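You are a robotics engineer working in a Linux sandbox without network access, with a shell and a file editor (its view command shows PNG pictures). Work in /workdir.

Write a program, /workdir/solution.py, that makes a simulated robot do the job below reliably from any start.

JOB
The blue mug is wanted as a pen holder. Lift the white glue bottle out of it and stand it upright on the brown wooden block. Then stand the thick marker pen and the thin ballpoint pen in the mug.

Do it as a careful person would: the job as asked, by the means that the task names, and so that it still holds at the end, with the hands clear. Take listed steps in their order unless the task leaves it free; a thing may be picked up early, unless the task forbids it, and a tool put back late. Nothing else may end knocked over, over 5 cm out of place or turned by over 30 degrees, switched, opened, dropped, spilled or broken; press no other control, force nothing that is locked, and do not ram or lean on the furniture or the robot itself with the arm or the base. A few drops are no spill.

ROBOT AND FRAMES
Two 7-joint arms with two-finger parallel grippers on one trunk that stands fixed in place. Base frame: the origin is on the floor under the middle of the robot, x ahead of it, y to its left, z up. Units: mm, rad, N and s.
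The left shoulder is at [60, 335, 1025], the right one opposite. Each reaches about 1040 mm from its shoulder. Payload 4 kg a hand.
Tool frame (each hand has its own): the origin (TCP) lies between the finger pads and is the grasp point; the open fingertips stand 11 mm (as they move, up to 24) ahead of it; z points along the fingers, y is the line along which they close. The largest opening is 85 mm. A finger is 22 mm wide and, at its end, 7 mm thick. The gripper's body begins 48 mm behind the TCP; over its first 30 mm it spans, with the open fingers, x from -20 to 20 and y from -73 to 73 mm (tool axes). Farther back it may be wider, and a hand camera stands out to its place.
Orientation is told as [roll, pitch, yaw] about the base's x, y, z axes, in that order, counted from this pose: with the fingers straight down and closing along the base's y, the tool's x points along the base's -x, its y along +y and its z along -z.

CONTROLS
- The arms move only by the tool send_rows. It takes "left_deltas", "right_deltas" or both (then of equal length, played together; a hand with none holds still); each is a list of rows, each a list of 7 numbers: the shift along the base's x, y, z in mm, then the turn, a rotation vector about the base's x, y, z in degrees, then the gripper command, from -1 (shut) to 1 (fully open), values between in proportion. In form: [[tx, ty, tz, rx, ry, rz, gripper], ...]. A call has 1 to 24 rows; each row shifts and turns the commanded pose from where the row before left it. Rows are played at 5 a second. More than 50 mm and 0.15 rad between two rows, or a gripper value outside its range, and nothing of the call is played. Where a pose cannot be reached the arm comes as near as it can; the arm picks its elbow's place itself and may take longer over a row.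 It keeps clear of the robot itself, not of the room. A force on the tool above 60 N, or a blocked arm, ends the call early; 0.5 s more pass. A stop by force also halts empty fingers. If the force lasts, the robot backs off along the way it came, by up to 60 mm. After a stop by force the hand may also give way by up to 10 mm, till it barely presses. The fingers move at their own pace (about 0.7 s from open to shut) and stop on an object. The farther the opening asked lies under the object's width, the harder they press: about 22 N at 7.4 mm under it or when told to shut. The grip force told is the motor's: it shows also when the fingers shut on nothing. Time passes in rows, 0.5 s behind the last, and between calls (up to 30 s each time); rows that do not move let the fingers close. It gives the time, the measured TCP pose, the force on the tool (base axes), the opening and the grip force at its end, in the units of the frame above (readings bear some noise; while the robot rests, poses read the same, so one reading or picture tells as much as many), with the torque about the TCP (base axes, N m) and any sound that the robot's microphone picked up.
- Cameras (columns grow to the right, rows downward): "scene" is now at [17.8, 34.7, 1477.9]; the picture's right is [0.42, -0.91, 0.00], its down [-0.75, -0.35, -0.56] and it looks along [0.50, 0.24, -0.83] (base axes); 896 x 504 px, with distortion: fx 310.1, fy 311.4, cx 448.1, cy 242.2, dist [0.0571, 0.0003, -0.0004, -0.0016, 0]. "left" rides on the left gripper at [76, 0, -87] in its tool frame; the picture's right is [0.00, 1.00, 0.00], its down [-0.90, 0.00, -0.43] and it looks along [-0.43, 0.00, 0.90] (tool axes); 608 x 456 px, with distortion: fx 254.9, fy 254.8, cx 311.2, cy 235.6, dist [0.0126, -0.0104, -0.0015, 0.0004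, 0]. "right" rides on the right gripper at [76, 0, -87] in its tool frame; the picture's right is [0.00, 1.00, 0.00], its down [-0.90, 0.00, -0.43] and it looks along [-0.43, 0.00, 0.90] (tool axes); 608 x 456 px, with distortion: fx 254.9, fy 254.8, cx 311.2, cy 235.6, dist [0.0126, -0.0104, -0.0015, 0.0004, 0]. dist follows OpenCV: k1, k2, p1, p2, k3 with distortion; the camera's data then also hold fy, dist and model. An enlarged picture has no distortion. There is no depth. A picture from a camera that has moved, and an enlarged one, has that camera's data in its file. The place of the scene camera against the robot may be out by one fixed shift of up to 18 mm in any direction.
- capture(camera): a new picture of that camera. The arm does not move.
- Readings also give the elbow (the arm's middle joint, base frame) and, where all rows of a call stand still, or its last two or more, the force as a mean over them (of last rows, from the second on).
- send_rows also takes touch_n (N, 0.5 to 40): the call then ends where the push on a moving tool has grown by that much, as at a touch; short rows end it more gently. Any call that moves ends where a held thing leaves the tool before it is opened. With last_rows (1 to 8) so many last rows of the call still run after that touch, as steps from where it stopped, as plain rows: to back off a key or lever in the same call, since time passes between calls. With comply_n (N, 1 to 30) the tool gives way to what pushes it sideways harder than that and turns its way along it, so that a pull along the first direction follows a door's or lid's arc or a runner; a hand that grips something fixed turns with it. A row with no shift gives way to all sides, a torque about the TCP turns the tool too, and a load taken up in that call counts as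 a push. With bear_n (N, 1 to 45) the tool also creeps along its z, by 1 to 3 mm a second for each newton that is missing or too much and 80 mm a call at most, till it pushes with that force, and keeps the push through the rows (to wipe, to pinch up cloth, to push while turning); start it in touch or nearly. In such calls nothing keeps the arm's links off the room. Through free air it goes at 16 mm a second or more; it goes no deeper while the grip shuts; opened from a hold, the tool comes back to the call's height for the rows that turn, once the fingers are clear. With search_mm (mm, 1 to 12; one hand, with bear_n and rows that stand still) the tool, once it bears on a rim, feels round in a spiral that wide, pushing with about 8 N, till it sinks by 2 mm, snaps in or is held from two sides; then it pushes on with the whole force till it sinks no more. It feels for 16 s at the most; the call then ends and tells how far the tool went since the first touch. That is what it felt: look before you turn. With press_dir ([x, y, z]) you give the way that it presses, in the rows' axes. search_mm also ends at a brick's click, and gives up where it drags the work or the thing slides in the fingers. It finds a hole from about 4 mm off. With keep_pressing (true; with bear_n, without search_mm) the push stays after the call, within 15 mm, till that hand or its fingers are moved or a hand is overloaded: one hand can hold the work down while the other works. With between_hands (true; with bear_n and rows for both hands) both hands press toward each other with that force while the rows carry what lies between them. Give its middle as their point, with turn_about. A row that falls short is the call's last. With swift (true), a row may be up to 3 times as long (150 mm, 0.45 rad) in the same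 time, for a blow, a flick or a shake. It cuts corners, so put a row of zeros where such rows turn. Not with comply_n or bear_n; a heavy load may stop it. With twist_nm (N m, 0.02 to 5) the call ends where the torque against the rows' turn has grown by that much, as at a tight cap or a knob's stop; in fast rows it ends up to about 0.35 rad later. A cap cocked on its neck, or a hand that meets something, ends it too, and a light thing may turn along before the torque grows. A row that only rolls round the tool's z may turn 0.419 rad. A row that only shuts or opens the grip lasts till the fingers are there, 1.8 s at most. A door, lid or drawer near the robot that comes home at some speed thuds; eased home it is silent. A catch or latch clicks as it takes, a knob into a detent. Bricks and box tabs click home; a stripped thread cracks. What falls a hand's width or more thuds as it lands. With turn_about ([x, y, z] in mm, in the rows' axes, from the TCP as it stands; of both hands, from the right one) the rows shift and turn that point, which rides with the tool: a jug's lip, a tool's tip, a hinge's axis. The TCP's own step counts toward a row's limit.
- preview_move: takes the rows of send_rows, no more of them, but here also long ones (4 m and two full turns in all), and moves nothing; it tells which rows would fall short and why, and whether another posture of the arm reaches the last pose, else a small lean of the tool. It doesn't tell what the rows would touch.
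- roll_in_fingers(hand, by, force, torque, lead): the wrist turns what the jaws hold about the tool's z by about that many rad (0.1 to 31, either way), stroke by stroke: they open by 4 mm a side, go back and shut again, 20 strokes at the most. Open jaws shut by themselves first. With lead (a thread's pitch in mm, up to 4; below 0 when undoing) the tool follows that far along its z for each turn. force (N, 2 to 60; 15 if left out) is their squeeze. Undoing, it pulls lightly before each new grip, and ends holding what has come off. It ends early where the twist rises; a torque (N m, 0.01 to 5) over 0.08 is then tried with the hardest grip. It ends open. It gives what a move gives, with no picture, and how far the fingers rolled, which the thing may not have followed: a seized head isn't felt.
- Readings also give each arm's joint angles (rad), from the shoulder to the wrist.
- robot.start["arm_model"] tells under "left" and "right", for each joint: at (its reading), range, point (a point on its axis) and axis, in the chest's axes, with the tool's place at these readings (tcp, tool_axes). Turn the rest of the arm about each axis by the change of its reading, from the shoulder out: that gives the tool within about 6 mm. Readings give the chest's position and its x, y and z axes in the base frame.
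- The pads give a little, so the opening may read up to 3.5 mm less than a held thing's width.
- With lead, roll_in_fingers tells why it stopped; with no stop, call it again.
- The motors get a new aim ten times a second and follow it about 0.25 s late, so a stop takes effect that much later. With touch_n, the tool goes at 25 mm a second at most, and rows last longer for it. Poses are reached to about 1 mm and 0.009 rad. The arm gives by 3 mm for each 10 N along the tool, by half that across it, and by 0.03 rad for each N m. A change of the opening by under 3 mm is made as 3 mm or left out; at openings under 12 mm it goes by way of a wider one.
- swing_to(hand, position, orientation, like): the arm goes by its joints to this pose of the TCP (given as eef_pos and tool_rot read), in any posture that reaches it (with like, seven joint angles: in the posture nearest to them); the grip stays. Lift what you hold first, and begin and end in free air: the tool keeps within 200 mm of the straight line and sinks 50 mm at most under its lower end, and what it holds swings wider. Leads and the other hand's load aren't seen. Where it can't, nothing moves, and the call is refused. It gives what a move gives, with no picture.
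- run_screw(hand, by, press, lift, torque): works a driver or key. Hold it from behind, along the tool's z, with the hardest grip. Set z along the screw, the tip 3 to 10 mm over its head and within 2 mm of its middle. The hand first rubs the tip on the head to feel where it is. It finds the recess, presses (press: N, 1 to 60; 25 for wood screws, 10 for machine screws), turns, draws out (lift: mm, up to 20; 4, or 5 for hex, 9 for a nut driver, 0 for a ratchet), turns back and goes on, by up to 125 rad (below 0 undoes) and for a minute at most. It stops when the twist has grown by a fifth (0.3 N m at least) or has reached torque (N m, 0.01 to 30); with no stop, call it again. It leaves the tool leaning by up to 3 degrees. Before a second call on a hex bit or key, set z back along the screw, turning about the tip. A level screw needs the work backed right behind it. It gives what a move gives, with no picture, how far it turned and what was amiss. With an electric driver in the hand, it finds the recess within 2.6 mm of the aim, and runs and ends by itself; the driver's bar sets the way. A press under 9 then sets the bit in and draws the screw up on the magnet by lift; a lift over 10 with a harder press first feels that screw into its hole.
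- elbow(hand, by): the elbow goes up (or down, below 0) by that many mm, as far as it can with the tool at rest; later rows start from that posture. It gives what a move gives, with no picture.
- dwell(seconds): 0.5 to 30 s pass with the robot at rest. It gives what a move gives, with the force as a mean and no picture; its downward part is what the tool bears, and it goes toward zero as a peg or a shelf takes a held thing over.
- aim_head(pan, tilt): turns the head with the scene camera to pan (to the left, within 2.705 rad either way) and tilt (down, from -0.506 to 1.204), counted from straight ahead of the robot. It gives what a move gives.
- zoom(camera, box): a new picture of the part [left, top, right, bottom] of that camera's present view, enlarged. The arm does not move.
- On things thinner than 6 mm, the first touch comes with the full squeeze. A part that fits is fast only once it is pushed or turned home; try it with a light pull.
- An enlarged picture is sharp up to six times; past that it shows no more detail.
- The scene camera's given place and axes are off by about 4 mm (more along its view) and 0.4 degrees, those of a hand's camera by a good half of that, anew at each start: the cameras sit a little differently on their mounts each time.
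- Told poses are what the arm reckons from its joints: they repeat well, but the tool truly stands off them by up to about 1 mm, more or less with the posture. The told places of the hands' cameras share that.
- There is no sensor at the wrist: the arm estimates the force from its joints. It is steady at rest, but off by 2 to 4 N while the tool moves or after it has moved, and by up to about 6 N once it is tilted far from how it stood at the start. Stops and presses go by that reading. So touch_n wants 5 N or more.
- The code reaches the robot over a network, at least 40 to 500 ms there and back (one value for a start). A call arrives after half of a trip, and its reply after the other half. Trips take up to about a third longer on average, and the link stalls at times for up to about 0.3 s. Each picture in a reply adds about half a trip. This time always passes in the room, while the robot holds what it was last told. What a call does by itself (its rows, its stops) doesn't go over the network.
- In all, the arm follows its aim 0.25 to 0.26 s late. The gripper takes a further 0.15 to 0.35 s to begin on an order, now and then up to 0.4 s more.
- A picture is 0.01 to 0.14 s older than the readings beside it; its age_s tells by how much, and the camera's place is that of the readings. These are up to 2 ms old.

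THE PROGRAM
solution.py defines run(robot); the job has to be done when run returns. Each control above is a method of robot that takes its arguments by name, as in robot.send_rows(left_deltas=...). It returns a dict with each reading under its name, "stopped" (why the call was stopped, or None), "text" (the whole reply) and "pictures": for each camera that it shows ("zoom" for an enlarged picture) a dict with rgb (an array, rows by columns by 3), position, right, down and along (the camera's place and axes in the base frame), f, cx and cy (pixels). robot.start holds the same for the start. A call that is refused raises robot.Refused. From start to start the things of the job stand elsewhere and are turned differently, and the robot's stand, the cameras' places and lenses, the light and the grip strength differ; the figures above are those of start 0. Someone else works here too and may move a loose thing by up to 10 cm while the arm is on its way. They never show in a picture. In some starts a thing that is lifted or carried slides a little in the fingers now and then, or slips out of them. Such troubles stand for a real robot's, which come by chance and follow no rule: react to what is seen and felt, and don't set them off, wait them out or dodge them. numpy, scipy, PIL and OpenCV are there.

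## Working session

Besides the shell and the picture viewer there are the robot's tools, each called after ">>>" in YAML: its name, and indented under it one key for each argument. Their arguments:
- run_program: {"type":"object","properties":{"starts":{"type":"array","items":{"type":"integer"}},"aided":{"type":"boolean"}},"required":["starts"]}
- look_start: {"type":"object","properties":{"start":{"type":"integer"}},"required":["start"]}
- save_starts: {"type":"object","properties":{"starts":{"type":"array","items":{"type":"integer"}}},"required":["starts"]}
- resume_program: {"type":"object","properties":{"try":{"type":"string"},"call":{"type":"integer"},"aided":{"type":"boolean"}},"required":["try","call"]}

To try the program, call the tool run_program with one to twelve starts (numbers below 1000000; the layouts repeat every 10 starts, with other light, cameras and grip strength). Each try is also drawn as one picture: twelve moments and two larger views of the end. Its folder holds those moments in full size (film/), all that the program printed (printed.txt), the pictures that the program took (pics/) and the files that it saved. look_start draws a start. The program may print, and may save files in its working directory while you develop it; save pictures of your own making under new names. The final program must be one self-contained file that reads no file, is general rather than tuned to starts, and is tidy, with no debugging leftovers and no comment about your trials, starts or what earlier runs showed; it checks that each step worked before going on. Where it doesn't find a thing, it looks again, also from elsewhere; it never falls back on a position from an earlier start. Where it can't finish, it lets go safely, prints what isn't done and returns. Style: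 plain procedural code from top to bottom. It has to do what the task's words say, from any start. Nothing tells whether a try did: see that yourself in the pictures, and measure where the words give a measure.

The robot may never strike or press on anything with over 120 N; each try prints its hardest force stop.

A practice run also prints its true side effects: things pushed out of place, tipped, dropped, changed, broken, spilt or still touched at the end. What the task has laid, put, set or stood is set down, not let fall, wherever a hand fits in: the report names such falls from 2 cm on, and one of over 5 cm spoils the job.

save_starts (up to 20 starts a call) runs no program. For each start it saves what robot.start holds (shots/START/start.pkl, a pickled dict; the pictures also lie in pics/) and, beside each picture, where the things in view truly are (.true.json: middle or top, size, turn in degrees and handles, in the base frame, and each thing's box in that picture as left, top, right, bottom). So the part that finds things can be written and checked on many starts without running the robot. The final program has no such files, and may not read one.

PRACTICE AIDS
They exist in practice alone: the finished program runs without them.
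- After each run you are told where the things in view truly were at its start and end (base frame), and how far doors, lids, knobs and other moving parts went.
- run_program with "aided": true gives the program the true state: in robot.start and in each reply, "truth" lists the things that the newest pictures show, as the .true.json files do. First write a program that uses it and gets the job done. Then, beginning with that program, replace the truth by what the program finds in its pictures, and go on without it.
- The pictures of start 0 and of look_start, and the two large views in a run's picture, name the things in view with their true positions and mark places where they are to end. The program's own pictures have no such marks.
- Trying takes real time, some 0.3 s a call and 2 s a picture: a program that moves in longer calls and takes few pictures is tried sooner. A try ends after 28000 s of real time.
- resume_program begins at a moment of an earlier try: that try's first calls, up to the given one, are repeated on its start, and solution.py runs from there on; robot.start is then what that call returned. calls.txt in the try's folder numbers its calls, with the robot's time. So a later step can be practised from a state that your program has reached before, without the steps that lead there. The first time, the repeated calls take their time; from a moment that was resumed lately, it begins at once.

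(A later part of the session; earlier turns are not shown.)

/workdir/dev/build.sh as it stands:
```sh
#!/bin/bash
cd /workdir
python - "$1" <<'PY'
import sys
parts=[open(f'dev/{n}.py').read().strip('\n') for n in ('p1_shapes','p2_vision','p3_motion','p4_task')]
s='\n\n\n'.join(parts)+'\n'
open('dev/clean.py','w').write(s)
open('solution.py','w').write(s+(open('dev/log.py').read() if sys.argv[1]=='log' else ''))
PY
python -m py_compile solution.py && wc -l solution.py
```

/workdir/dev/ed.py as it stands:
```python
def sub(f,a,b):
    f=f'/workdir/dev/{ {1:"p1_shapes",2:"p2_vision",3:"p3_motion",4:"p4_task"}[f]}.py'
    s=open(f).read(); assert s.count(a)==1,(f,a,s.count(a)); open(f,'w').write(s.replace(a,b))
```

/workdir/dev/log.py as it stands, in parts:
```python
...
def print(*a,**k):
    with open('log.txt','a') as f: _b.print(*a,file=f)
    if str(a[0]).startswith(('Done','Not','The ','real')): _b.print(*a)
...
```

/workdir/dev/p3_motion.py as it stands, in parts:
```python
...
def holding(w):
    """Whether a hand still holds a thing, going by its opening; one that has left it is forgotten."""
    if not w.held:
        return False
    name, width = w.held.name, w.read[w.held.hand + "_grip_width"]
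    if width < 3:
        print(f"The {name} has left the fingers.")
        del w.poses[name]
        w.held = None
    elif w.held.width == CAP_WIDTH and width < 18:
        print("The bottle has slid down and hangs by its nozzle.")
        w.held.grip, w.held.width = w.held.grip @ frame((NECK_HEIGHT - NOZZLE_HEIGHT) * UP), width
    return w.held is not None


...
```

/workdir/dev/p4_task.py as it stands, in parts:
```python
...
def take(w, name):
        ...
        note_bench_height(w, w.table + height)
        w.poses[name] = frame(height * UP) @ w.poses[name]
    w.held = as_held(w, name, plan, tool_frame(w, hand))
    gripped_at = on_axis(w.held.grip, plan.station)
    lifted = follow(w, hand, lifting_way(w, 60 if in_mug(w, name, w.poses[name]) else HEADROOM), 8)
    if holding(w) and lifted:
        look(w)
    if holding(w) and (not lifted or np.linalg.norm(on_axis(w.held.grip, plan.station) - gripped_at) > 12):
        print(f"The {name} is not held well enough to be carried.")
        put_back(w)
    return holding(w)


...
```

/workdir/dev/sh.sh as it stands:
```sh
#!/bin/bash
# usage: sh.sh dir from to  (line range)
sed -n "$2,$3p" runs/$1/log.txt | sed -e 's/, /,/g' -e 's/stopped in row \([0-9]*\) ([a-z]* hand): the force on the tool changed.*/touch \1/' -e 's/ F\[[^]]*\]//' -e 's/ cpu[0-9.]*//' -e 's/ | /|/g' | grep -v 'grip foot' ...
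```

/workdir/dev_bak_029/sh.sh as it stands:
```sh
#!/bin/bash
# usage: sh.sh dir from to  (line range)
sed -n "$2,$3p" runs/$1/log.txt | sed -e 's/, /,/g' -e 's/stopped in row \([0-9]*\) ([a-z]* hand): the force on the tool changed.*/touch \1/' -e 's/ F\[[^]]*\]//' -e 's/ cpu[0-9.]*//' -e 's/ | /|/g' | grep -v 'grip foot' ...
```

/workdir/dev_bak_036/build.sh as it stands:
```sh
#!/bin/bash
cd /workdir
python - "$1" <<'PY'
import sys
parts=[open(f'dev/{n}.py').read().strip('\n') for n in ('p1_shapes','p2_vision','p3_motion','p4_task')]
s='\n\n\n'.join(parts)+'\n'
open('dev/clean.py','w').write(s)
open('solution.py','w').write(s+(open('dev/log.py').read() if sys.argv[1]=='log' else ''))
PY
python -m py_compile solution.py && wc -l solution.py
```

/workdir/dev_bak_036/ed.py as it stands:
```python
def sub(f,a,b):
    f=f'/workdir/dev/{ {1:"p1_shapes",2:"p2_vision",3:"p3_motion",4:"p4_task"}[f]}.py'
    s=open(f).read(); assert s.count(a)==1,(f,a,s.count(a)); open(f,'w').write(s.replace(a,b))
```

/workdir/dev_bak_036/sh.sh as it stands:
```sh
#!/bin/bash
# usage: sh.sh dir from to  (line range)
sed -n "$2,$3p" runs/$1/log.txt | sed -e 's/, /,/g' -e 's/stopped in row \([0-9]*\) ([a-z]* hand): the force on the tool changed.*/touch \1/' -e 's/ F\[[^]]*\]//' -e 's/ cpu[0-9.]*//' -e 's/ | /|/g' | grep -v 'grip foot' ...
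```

View /workdir/runs/037_start145/film.png

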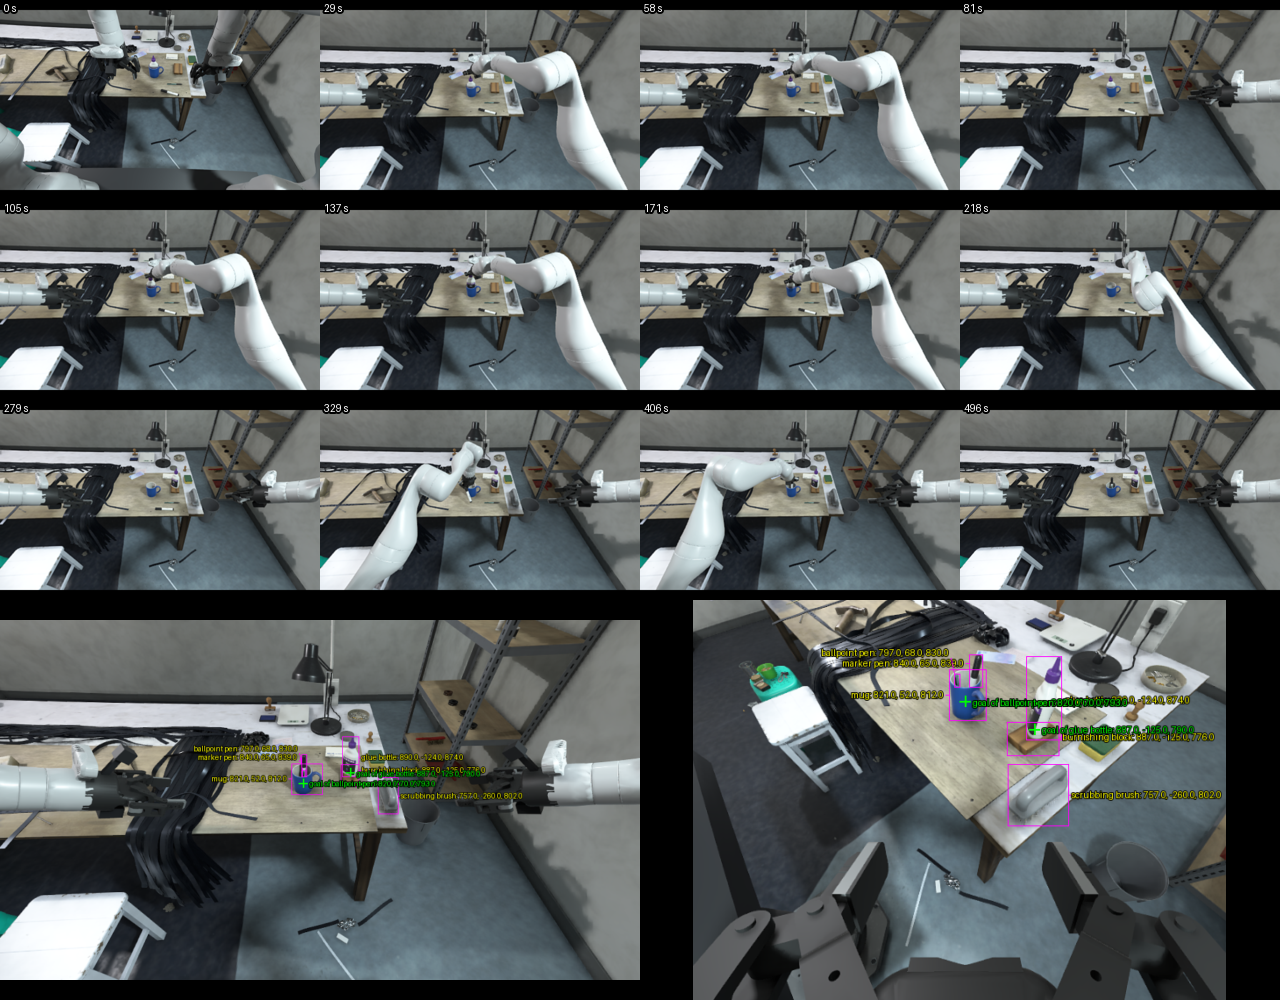

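```bash
cd /workdir; cat > dev/bl.py <<'E'
import glob,re,sys
rows=[]
for f in sorted(glob.glob('runs/0[23]*_start*/log.txt')):
    if int(f[5:8])<int(sys.argv[1]): continue
    L=open(f).read().split('\n'); mode=None; k=0; tb=None
    for i,l in enumerate(L):
        if l.startswith('CLOSE_IN'): mode=l
        m=re.match(r'LOOK\d+ tb([\d.]+)',l)
        if m: tb=float(m[1])
        if l.startswith('  plan'): plan=l
        m=re.match(r'\s+t(\d+) (\w) n1 \[(.*?)\] w([\d.]+) F\[(.*?)\]',l)
        if m and mode=="CLOSE_IN {'bottle'} None" and 24<float(m[4])<35 and 'w7' in L[i-1]:
            n=re.match(r'\s+t(\d+) (\w) n(\d+) \[(.*?)\] w([\d.]+) F\[(.*?)\]',L[i+1])
            k+=1
            bad=any('not held well' in x or 'has left' in x for x in L[i+2:i+6])
            key=re.search(r"\('.*?\)",plan)[0]
            print(f[5:-8].ljust(14),k,f'tb{tb}',key.ljust(20),'z',m[3].split(',')[2],'w',m[4],'F',m[5].ljust(18),'->',n[4].split(',')[2],n[5],n[6].ljust(18),'SLID' if bad else '')
E
python dev/bl.py 26
```

```text
026_start90    1 tb766.5 ('left', 0, 40)      z  923 w 29.6 F -2.0, 1.1, 1.1     ->  982 29.6 -0.1, 0.0, -3.5    
026_start91    1 tb763.0 ('left', 30, 50)     z  919 w 29.2 F -1.1, -0.1, 1.8    ->  976 29.2 -0.2, 0.1, -3.4    
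026_start92    1 tb764.5 ('left', 0, 40)      z  921 w 29.5 F 1.3, -0.3, 0.0     ->  981 29.5 0.0, 1.7, -5.3     
026_start93    1 tb762.2 ('left', 0, 40)      z  920 w 30.4 F 0.2, -0.4, -0.7    ->  978 29.0 0.2, 0.8, -6.0     
026_start94    1 tb764.0 ('right', 0, 40)     z  921 w 29.3 F -1.0, 1.7, 0.7     ->  980 29.3 0.4, 1.1, -2.1     
026_start95    1 tb763.0 ('right', 0, 50)     z  918 w 30.0 F 1.2, 0.2, 0.2      ->  979 30.0 2.1, 0.6, -3.6     
027_start101   1 tb763.8 ('right', 0, 50)     z  918 w 30.0 F -0.2, -4.1, 1.4    ->  978 29.7 -1.2, -3.0, -2.8   
027_start102   1 tb764.0 ('left', 0, 40)      z  920 w 29.4 F 0.7, 0.2, 1.6      ->  979 29.4 0.0, -2.4, -2.8    
027_start103   1 tb761.8 ('left', 0, 40)      z  920 w 29.4 F 0.1, 0.7, 5.2      ->  978 29.4 0.8, -1.4, -4.8    
027_start104   1 tb765.0 ('left', 0, 40)      z  920 w 29.1 F 2.0, -3.0, -0.7    ->  981 29.1 2.2, -1.5, -3.5    
027_start105   1 tb766.4 ('right', 0, 50)     z  920 w 29.1 F 0.2, -2.9, 1.4     ->  980 29.1 0.0, -3.0, -4.3    
027_start106   1 tb761.0 ('right', 0, 40)     z  918 w 31.9 F -0.1, -2.5, 1.8    ->  977 29.1 0.4, -1.6, -3.6    
027_start107   1 tb765.6 ('right', 0, 40)     z  922 w 29.2 F 0.9, 1.2, 1.2      ->  982 29.2 1.9, 0.2, -1.4     
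027_start108   1 tb761.3 ('right', 0, 50)     z  917 w 30.4 F 6.3, 0.5, 2.4      ->  976 29.2 4.4, 0.8, -3.3     
027_start110   1 tb767.2 ('left', 0, 40)      z  923 w 29.5 F 0.2, -0.7, 1.0     ->  983 29.5 0.1, -0.7, -2.5    
028_start108   1 tb761.3 ('right', 0, 50)     z  916 w 32.0 F 4.7, 1.5, 2.9      ->  974 29.2 4.4, 0.7, -2.4     
029_start120   1 tb767.5 ('left', 0, 40)      z  922 w 29.5 F 1.0, 0.6, 2.6      ->  983 29.5 0.4, -0.3, -2.6    
029_start121   1 tb764.4 ('left', -30, 50)    z  918 w 29.1 F 0.7, -0.6, 3.1     ->  978 29.1 1.9, -1.3, -1.4    
029_start122   1 tb769.9 ('left', 15, 50)     z  925 w 29.5 F 0.9, 3.0, 2.9      ->  984 29.5 -1.2, 1.2, -0.1    
029_start123   1 tb767.6 ('left', 0, 40)      z  923 w 29.3 F 1.0, -0.7, -0.2    ->  984 29.3 1.2, -2.0, -2.1    
029_start124   1 tb765.1 ('right', 0, 40)     z  921 w 29.3 F 0.9, 0.0, 1.4      ->  982 29.3 1.0, 0.5, -3.7     
029_start125   1 tb764.5 ('right', 0, 50)     z  918 w 30.4 F 0.8, 0.5, 2.5      ->  979 29.2 0.6, 0.1, -2.7     
029_start126   1 tb763.0 ('right', 0, 40)     z  919 w 30.8 F -0.2, 0.5, -0.5    ->  979 30.4 -0.6, 2.1, -2.0    
029_start127   1 tb762.3 ('right', 0, 40)     z  919 w 31.3 F -1.9, 1.1, 0.0     ->  979 29.4 -0.6, 1.5, -3.2    
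029_start128   1 tb770.1 ('right', 0, 50)     z  924 w 29.2 F -0.6, -2.0, 1.7    ->  984 29.2 0.3, -2.3, -0.6    
029_start129   1 tb762.8 ('right', 0, 40)     z  919 w 30.7 F -0.9, 0.6, 0.4     ->  979 30.4 -1.2, 0.9, -3.2    
029_start130   1 tb767.5 ('left', 0, 40)      z  923 w 29.7 F 1.1, -2.4, 1.3     ->  983 29.7 1.8, -0.8, -4.1    
029_start131   1 tb764.6 ('left', -30, 50)    z  918 w 29.2 F -0.7, -0.1, 1.2    ->  979 29.2 0.6, 0.3, -2.4     
036_start131   1 tb764.7 ('left', -30, 50)    z  919 w 29.2 F 0.5, -0.2, 0.5     ->  979 29.2 0.4, 0.3, -3.2     
036_start132   1 tb770.1 ('left', 15, 50)     z  925 w 29.7 F -0.2, -0.6, -0.5   ->  985 29.7 -1.0, 2.1, -5.6    
036_start133   1 tb765.8 ('left', 0, 40)      z  922 w 29.1 F -0.4, -0.4, 1.2    ->  961 12.4 1.1, 0.6, -4.4     SLID
036_start133   2 tb765.3 ('left', 0, 40)      z  921 w 29.1 F 1.5, 1.0, 1.0      ->  981 29.1 1.0, 1.6, -4.8     
036_start134   1 tb766.1 ('right', 0, 40)     z  922 w 29.1 F -0.1, -1.3, 1.4    ->  982 29.1 -0.3, 0.0, -1.8    
036_start136   1 tb765.8 ('right', 0, 40)     z  921 w 29.2 F 2.8, 1.3, 1.1      ->  982 29.2 -0.6, 0.1, -2.7    
036_start137   1 tb763.5 ('right', 0, 40)     z  919 w 30.4 F 0.7, 1.2, 2.4      ->  978 29.1 2.1, 0.5, -2.4     
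036_start311   1 tb763.1 ('left', -30, 50)    z  917 w 29.2 F -2.4, -0.6, 1.4    ->  977 29.2 -1.9, 0.7, -3.9    
036_start345   1 tb764.3 ('right', 0, 50)     z  920 w 29.1 F 0.8, 0.2, 1.6      ->  979 29.1 1.1, -0.7, -4.4    
036_start353   1 tb765.1 ('left', 0, 40)      z  920 w 29.2 F -2.6, -0.5, 2.6    ->  981 29.2 -2.1, 1.2, -1.6    
036_start381   1 tb765.3 ('left', -30, 50)    z  919 w 29.1 F -0.5, -0.6, -0.1   ->  957 14.3 -0.3, 1.1, -3.1    SLID
036_start381   2 tb764.4 ('left', -30, 50)    z  919 w 29.1 F -1.3, 2.2, 0.5     ->  978 29.1 -0.8, 1.1, -3.8    
036_start386   1 tb764.7 ('right', 0, 40)     z  921 w 29.1 F -3.6, 1.0, 0.6     ->  980 29.1 -4.0, 0.1, -5.2    
037_start131   1 tb765.8 ('left', 30, 50)     z  920 w 29.2 F -0.1, -0.5, 0.0    ->  980 29.2 -0.7, 1.0, -2.9    
037_start140   1 tb765.4 ('left', 0, 40)      z  922 w 29.6 F 0.8, -0.4, 0.1     ->  982 29.6 0.2, 0.4, -4.1     
037_start141   1 tb767.8 ('left', -30, 50)    z  923 w 29.2 F 0.0, 0.9, 2.4      ->  968 9.4 1.7, 0.4, -1.4     SLID
037_start142   1 tb766.4 ('left', -15, 50)    z  920 w 29.5 F -0.2, -1.5, 0.5    ->  968 10.1 0.2, -0.6, -1.9    SLID
037_start142   2 tb766.6 ('left', 15, 50)     z  921 w 29.5 F 0.2, 0.7, -0.1     ->  980 29.3 1.7, -0.4, -4.5    
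037_start143   1 tb764.9 ('left', 0, 40)      z  922 w 29.3 F 0.6, -1.6, 0.8     ->  982 29.3 2.1, 0.1, -4.2     
037_start144   1 tb764.8 ('right', 0, 40)     z  920 w 29.2 F -0.2, 2.8, 1.4     ->  980 29.2 0.6, 2.4, -2.6     
037_start145   1 tb763.3 ('right', 0, 50)     z  918 w 31.2 F -0.9, -0.9, 0.3    ->  966 11.5 0.4, -1.4, -2.9    SLID
037_start145   2 tb762.8 ('right', 0, 50)     z  916 w 32.0 F 0.7, 0.0, 1.5      ->  965 11.5 0.4, -1.5, -3.1    SLID
037_start145   3 tb762.8 ('right', 0, 50)     z  918 w 30.8 F 0.1, -2.1, 0.9     ->  959 14.5 -0.6, 0.0, -1.5    SLID
037_start145   4 tb762.6 ('right', 0, 50)     z  916 w 32.0 F -0.2, 0.0, 1.1     ->  976 28.8 0.4, 0.0, -3.6     SLID
037_start145   5 tb762.5 ('right', 0, 50)     z  917 w 32.0 F 0.1, -0.6, 0.7     ->  967 16.5 -0.4, -1.1, -1.2   SLID
037_start145   6 tb762.4 ('right', 0, 50)     z  917 w 31.2 F -1.5, -1.2, -0.2   ->  977 29.5 0.4, -1.6, -4.0    
037_start146   1 tb764.8 ('right', 0, 40)     z  921 w 29.3 F 1.3, 0.7, 2.9      ->  980 29.3 0.1, 0.9, -0.9     
037_start147   1 tb767.1 ('right', 0, 40)     z  923 w 29.2 F -2.9, -1.0, 2.1    ->  960 14.5 -1.4, -0.6, -1.7   SLID
037_start147   2 tb767.1 ('right', 0, 40)     z  923 w 29.2 F -1.1, -0.8, 1.3    ->  984 29.2 -1.6, -1.3, -1.5   
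037_start148   1 tb763.2 ('right', 0, 50)     z  918 w 31.1 F -0.2, 0.3, 2.6     ->  977 29.6 -0.4, 1.3, -3.3    
037_start151   1 tb767.3 ('left', -30, 50)    z  923 w 29.0 F -2.3, -0.8, -2.0   ->  983 29.0 -1.8, -1.0, -2.9   
037_start381   1 tb765.0 ('left', -30, 50)    z  920 w 29.1 F 0.4, -0.1, -0.8    ->  980 29.1 -0.3, 0.9, -3.3    
```

```bash
cd /workdir; for d in runs/02[6-9]_* runs/03[67]_*; do s=$(grep -h "^The " $d/log.txt | sed -e 's/The //' -e 's/ has left the fingers./-OUT/' -e 's/ has slid down and hangs by its nozzle./-noz/' -e 's/ is not held well enough to be carried./-back/' | tr '\n' ' '); [ -n "$s" ] && echo "$d $s"; done; diff <(sed -n 1,400p dev_bak_029/p4_task.py) dev/p4_task.py; bash dev/sh.sh 037_start145 150 260 | cut -c1-180
```

```text
runs/026_start90 marker-OUT ballpoint-OUT 
runs/026_start91 marker-OUT ballpoint-OUT 
runs/026_start92 marker-OUT ballpoint-OUT 
runs/026_start93 marker-OUT marker-OUT ballpoint-OUT 
runs/026_start94 marker-OUT ballpoint-OUT 
runs/026_start95 marker-OUT ballpoint-OUT ballpoint-OUT 
runs/027_start107 marker-OUT marker-OUT 
runs/029_start121 ballpoint-OUT ballpoint-OUT 
runs/029_start128 marker-OUT 
runs/036_start133 bottle-noz bottle-back 
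runs/036_start137 ballpoint-OUT 
runs/036_start345 marker-OUT marker-back marker-OUT marker-back marker-OUT ballpoint-OUT 
runs/036_start381 bottle-noz bottle-back ballpoint-OUT 
runs/036_start386 ballpoint-OUT 
runs/037_start141 bottle-noz bottle-back marker-OUT ballpoint-OUT 
runs/037_start142 bottle-noz bottle-back 
runs/037_start145 bottle-noz bottle-back bottle-noz bottle-back bottle-noz bottle-back bottle-back bottle-noz bottle-back marker-OUT marker-OUT 
runs/037_start147 bottle-noz bottle-back 
166a167
>         w.missed.append(plan.goal)
The marker has left the fingers.
  NO PLAN
   t279 r n24 [487,-329,1072,44,0,52] w0.0 q[-1.3,0.2,-0.9,2.1,-1.0,0.9,1.9]  
   t280 r n1 [481,-340,1079,50,0,55] w0.0 q[-1.4,0.3,-0.8,2.0,-0.9,1.0,2.0]  
   t282 r n1 [480,-340,1079,50,0,55] w85.2 q[-1.4,0.3,-0.8,2.0,-0.9,1.0,2.0]  
   SWING elbow right [-1.1,0.2,-0.5,2.0,-1.0,1.1,2.0] None
LOOK21 tb764.9 |mug m0.89 s2.6|bot m0.73 s2.4|blo m0.91 s1.5|mar m0.71 s2.9 @[655,-30,774] y88 e0|bal m0.54 s2.7
CLOSE_IN {'marker'} None
  plan left cost1.38 goal[658,29,792,88,0,-36] ('left',1,36,0,20) 
   t294 l n24 [650,43,911,82,0,-33] w38.5 q[0.2,0.9,0.1,1.0,-0.6,1.2,-1.4]  
   t294 l n1 [657,28,910,88,0,-36] w38.5 q[0.2,0.9,0.0,1.1,-0.7,1.2,-1.4]  
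LOOK22 tb764.1 |mug m0.93 s1.6|bot m0.72 s2.2|blo m0.86 s1.3|mar m0.72 s2.4|bal m0.61 s2.2
  plan left cost1.38 goal[658,30,791,87,0,-36] ('left',1,36,0,20) 
   t300 l n8 [658,30,836,87,0,-36] w38.5 q[0.2,1.0,0.0,1.1,-0.7,1.0,-1.3]  
LOOK23 tb764.2 |mug m0.88 s1.7|bot m0.66 s1.9|blo m0.86 s1.3|mar m0.74 s1.6 @[663,45,773] y87 e0|bal m0.63 s2.0
  plan left cost1.37 goal[665,105,791,87,0,-36] ('left',1,36,0,20) 
   t303 l n5 [666,106,909,87,0,-36] w38.5 q[0.1,0.9,0.0,1.1,-0.7,1.2,-1.3]  
LOOK24 tb764.2 |mug m0.95 s1.6|bot m0.72 s1.7|blo m0.89 s1.1|mar m0.69 s2.4|bal m0.61 s2.0
  plan left cost1.37 goal[666,105,791,87,0,-36] ('left',1,36,0,20) 
   t309 l n8 [666,105,836,87,0,-36] w38.5 q[0.1,1.0,0.0,1.2,-0.7,1.1,-1.2]  
LOOK25 tb764.2 |mug m0.95 s1.5|bot m0.73 s1.4|blo m0.89 s1.0|mar m0.77 s2.5|bal m0.64 s1.6
  plan left cost1.37 goal[666,105,791,87,0,-36] ('left',1,36,0,20) 
   t311 l n1 [667,105,836,87,0,-36] w38.5 q[0.1,1.0,0.0,1.1,-0.7,1.1,-1.2]  
   t313 l n9 [666,105,802,87,0,-36] w38.5 q[0.1,1.0,0.0,1.2,-0.7,1.1,-1.2]  
   t318 l n24 [666,105,789,87,0,-36] w38.5 q[0.1,1.1,0.0,1.2,-0.7,1.0,-1.2] STOP touch 20
   t319 l n2 [666,105,792,87,0,-36] w38.5 q[0.1,1.1,0.0,1.2,-0.7,1.0,-1.2]  
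   t320 l n1 [666,105,792,87,0,-36] w20.0 q[0.1,1.1,0.0,1.2,-0.7,1.0,-1.2]  
   t322 l n4 [666,105,817,87,0,-36] w20.0 q[0.1,1.0,0.0,1.2,-0.7,1.1,-1.2]  
LOOK26 tb764.4 |mug m0.95 s1.5|bot m0.75 s1.4|blo m0.90 s1.1|mar held m0.78 s1.8 @[663,45,799] y87 e0|bal m0.61 s1.7
CLOSE_IN {'mug'} marker
  plan left cost1.32 goal[824,68,900,-7,0,47]  [12.   0.4  7.2  2.4 -1.2 -0.7]
   t329 l n24 [744,97,917,34,1,20] w20.0 q[0.6,1.0,0.3,0.7,0.0,1.3,-1.0]  
   t330 l n17 [764,92,975,24,0,26] w0.0 q[0.6,0.9,0.3,0.7,0.1,1.2,-0.8] STOP stopped in row 5 (left hand): the held thing left the tool; the commanded p 
The marker has left the fingers.
  NO PLAN
   t335 l n15 [479,341,1081,-50,0,55] w0.0 q[-1.1,0.2,-0.5,2.0,-1.0,1.1,2.0]  
   t336 l n1 [479,340,1081,-50,0,55] w85.2 q[-1.1,0.2,-0.5,2.0,-1.0,1.1,2.0]  
   SWING elbow left [-1.1,0.2,-0.5,2.0,-1.0,1.1,2.0] None
LOOK27 tb764.4 |mug m0.89 s2.6|bot m0.73 s2.4|blo m0.90 s1.5|mar m0.70 s2.6 @[745,170,773] y143 e0|bal m0.57 s2.7
CLOSE_IN {'marker'} None
  plan left cost2.39 goal[698,206,791,143,0,-36] ('left',1,36,0,20) 
   t348 l n24 [643,240,905,95,0,-13] w38.5 q[0.1,0.8,0.0,1.2,-0.3,1.2,-1.6]  
   t350 l n8 [697,206,904,143,0,-36] w38.5 q[0.0,0.7,-0.0,1.6,-0.8,0.5,-1.9]  
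LOOK28 tb764.4 |mug m0.92 s2.1|bot m0.76 s1.4|blo m0.89 s1.0|mar m0.70 s2.4|bal m0.61 s2.1
  plan left cost2.39 goal[698,205,791,143,0,-36] ('left',1,36,0,20) 
   t355 l n8 [698,205,837,142,0,-36] w38.5 q[-0.1,0.8,-0.2,1.7,-0.8,0.3,-1.7]  
LOOK29 tb764.5 |mug m0.92 s1.8|bot m0.77 s1.3|blo m0.90 s0.9|mar m0.70 s2.2|bal m0.61 s2.0
  plan left cost2.38 goal[698,205,791,143,0,-36] ('left',1,36,0,20) 
   t357 l n1 [698,206,836,143,0,-36] w38.5 q[-0.1,0.8,-0.2,1.7,-0.8,0.3,-1.7]  
   t360 l n9 [699,205,803,143,0,-36] w38.5 q[-0.2,0.9,-0.3,1.7,-0.9,0.2,-1.6]  
   t364 l n24 [699,205,789,143,0,-36] w38.5 q[-0.2,0.9,-0.4,1.7,-0.9,0.1,-1.6] STOP touch 19
   t365 l n2 [698,204,791,143,0,-36] w38.5 q[-0.2,0.9,-0.4,1.7,-0.9,0.1,-1.6]  
   t366 l n1 [698,204,791,143,0,-36] w17.5 q[-0.2,0.9,-0.4,1.7,-0.9,0.1,-1.6]  
   t368 l n4 [698,204,817,143,0,-36] w17.5 q[-0.1,0.8,-0.3,1.7,-0.9,0.2,-1.7]  
LOOK30 tb764.6 |mug m0.88 s1.1|bot m0.77 s1.3|blo m0.90 s0.9|mar held m0.71 s1.4 @[746,168,799] y143 e-0|bal m0.59 s2.2
CLOSE_IN {'mug'} marker
  plan left cost1.31 goal[823,69,900,-7,0,47]  [12.   0.4  7.2  2.4 -1.2 -0.7]
   t376 l n24 [705,164,901,106,0,-6] w17.5 q[0.3,1.0,0.2,0.8,-0.3,1.3,-2.0]  
   t381 l n24 [761,120,914,39,0,28] w17.5 q[0.6,1.0,0.2,0.8,0.2,1.2,-1.2]  
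   t386 l n19 [837,66,1014,-7,1,46] w17.5 q[0.4,0.8,0.0,1.1,0.4,0.5,-0.5]  
LOOK31 tb764.6 |mug m0.89 s1.6|bot m0.73 s2.0|blo m0.88 s1.4|mar held m0.63 s1.4 @[850,66,951] y-24 e88|bal m0.58 s1.1
  plan left cost0.67 goal[826,67,903,-7,0,41]  [12.   0.4  7.2  2.4 -1.2 -0.7]
   t390 l n3 [840,65,1016,-7,0,41] w17.5 q[0.4,0.9,-0.0,0.9,0.3,0.7,-0.4]  
LOOK32 tb764.5 |mug m0.89 s1.6|bot m0.72 s2.0|blo m0.88 s1.4|mar held m0.63 s1.4 @[847,66,952] y-10 e83|bal m0.61 s1.2
  plan left cost0.68 goal[827,67,903,-7,0,41]  [12.   0.4  7.2  2.4 -1.2 -0.7]
   t393 l n1 [840,64,1017,-7,0,41] w17.5 q[0.4,0.9,-0.0,0.9,0.3,0.7,-0.4]  
   t399 l n24 [829,66,923,-7,0,41] w17.5 q[0.4,0.9,0.0,1.1,0.4,0.5,-0.6]  
   t400 l n2 [828,68,915,-7,0,41] w17.5 q[0.4,0.9,0.0,1.1,0.4,0.5,-0.6]  
   t403 l n13 [827,67,903,-7,0,41] w17.5 q[0.4,0.9,0.0,1.1,0.4,0.4,-0.6]  
LOOK33 tb764.5 |mug m0.89 s1.5|bot m0.71 s1.8|blo m0.89 s1.4|mar held m0.75 s0.7 @[834,68,839] y-10 e83|bal m0.62 s1.0
   t406 l n1 [827,67,903,-7,0,41] w29.5 q[0.4,0.9,0.0,1.1,0.4,0.4,-0.6]  
   t409 l n10 [807,70,954,-7,0,41] w29.5 q[0.4,0.8,0.0,1.2,0.4,0.5,-0.6]  
   t413 l n15 [481,340,1081,-50,0,55] w29.5 q[-1.6,0.4,-1.3,2.0,-0.7,0.8,1.7]  
   t414 l n1 [481,340,1081,-50,0,55] w84.8 q[-1.6,0.4,-1.3,2.0,-0.7,0.8,1.7]  
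   SWING elbow left [-1.4,0.3,-0.8,2.0,-0.9,1.0,2.0] None
LOOK34 tb764.5 |mug m0.91 s2.4|bot m0.75 s2.2|blo m0.90 s1.4|mar m0.69 s1.5 @[840,67,839] y-13 e73|bal m0.63 s2.3
CLOSE_IN {'ballpoint'} None
  plan left cost1.94 goal[720,-34,791,90,0,-36] ('left',-1,36,0,20) 
   t426 l n24 [679,1,946,79,0,-29] w29.5 q[0.2,1.0,-0.1,0.6,-0.4,1.4,-1.6]  
   t427 l n2 [713,-32,945,90,0,-36] w29.5 q[0.2,1.1,-0.1,0.6,-0.5,1.3,-1.8]  
LOOK35 tb764.5 |mug m0.86 s1.6|bot m0.75 s1.9|blo m0.90 s1.3|mar m0.47 s0.6|bal m0.62 s2.5
  plan left cost1.94 goal[720,-34,791,90,0,-36] ('left',-1,36,0,20) 
   t434 l n12 [720,-34,837,90,-1,-36] w29.5 q[0.2,1.2,-0.2,0.7,-0.5,1.1,-1.6]  
LOOK36 tb764.5 |mug UNSEEN m0.69 s0.2|bot m0.63 s2.0|blo m0.73 s1.6|mar m0.59 s0.4|bal m0.64 s2.2
  plan left cost1.94 goal[720,-35,791,90,0,-36] ('left',-1,36,0,20) 
   t437 l n1 [719,-36,837,90,0,-36] w29.5 q[0.2,1.2,-0.2,0.7,-0.5,1.1,-1.6]  
   t440 l n9 [721,-34,803,90,0,-36] w29.5 q[0.2,1.2,-0.2,0.7,-0.5,1.1,-1.6]  
   t445 l n24 [721,-33,790,90,0,-36] w29.5 q[0.2,1.2,-0.2,0.7,-0.5,1.1,-1.6] STOP touch 22
   t446 l n2 [720,-36,792,90,0,-36] w29.5 q[0.2,1.2,-0.2,0.7,-0.5,1.1,-1.6]  
   t447 l n1 [720,-36,791,90,0,-36] w8.8 q[0.2,1.2,-0.2,0.7,-0.5,1.1,-1.6]  
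   t448 l n4 [720,-36,817,90,0,-36] w8.8 q[0.2,1.2,-0.2,0.7,-0.5,1.1,-1.6]  
LOOK37 tb764.5 |mug UNSEEN m0.68 s0.2|bot m0.64 s2.0|blo m0.74 s1.6|mar m0.67 s0.6|bal held m0.59 s1.6 @[720,-91,795] y-90 e0
CLOSE_IN {'mug'} ballpoint
  plan left cost4.37 goal[780,66,893,20,0,55]  [ 39.3  -0.1  -1.1 -18.8   3.7   7.1]
   t457 l n24 [704,67,900,51,0,25] w8.8 q[0.7,1.0,0.3,0.7,0.2,1.3,-1.5]  
   t461 l n18 [778,66,1045,20,0,55] w8.8 q[0.9,0.8,0.5,1.1,0.6,0.7,-1.3]  
LOOK38 tb764.5 |mug m0.87 s1.3|bot m0.75 s2.0|blo m0.88 s1.0|mar m0.56 s0.7|bal held m0.41 s1.2 @[800,73,990] y11 e-89
  plan left cost3.68 goal[781,67,893,20,0,55]  [ 39.3  -0.1  -1.1 -18.8   3.7   7.1]
   t467 l n6 [779,67,998,20,0,55] w8.8 q[0.9,0.9,0.5,1.2,0.6,0.7,-1.4]  
LOOK39 tb764.5 |mug m0.88 s1.0|bot m0.78 s1.8|blo m0.89 s1.0|mar m0.50 s0.8|bal held m0.40 s0.9 @[800,75,943] y13 e-89
  plan left cost3.72 goal[781,68,893,20,0,55]  [ 39.3  -0.1  -1.1 -18.8   3.7   7.1]
   t470 l n1 [779,68,998,20,0,55] w8.8 q[0.9,0.9,0.5,1.2,0.6,0.6,-1.4]  
   t476 l n24 [781,67,905,20,0,55] w8.8 q[0.9,1.0,0.6,1.3,0.7,0.5,-1.6]  
```

```bash
cd /workdir; python - <<'E'
import sys; sys.path.insert(0,'dev')
from ed import sub
sub(1,'''TOO_COSTLY = 7                             # a plan of this cost is too tight or too far to reach
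''','''TOO_COSTLY = 7                             # a plan of this cost is too tight or too far to reach
MOST_TRIES = 15                            # for each thing
''')
sub(4,'tries[name] == 10 or','tries[name] == MOST_TRIES or')
E
bash dev/build.sh log; awk 'length>120{print FILENAME": "FNR": "length}' dev/clean.py; python -m pyflakes dev/clean.py 2>&1 | head
```

```text
1362 solution.py
python3.13: No module named pyflakes
```

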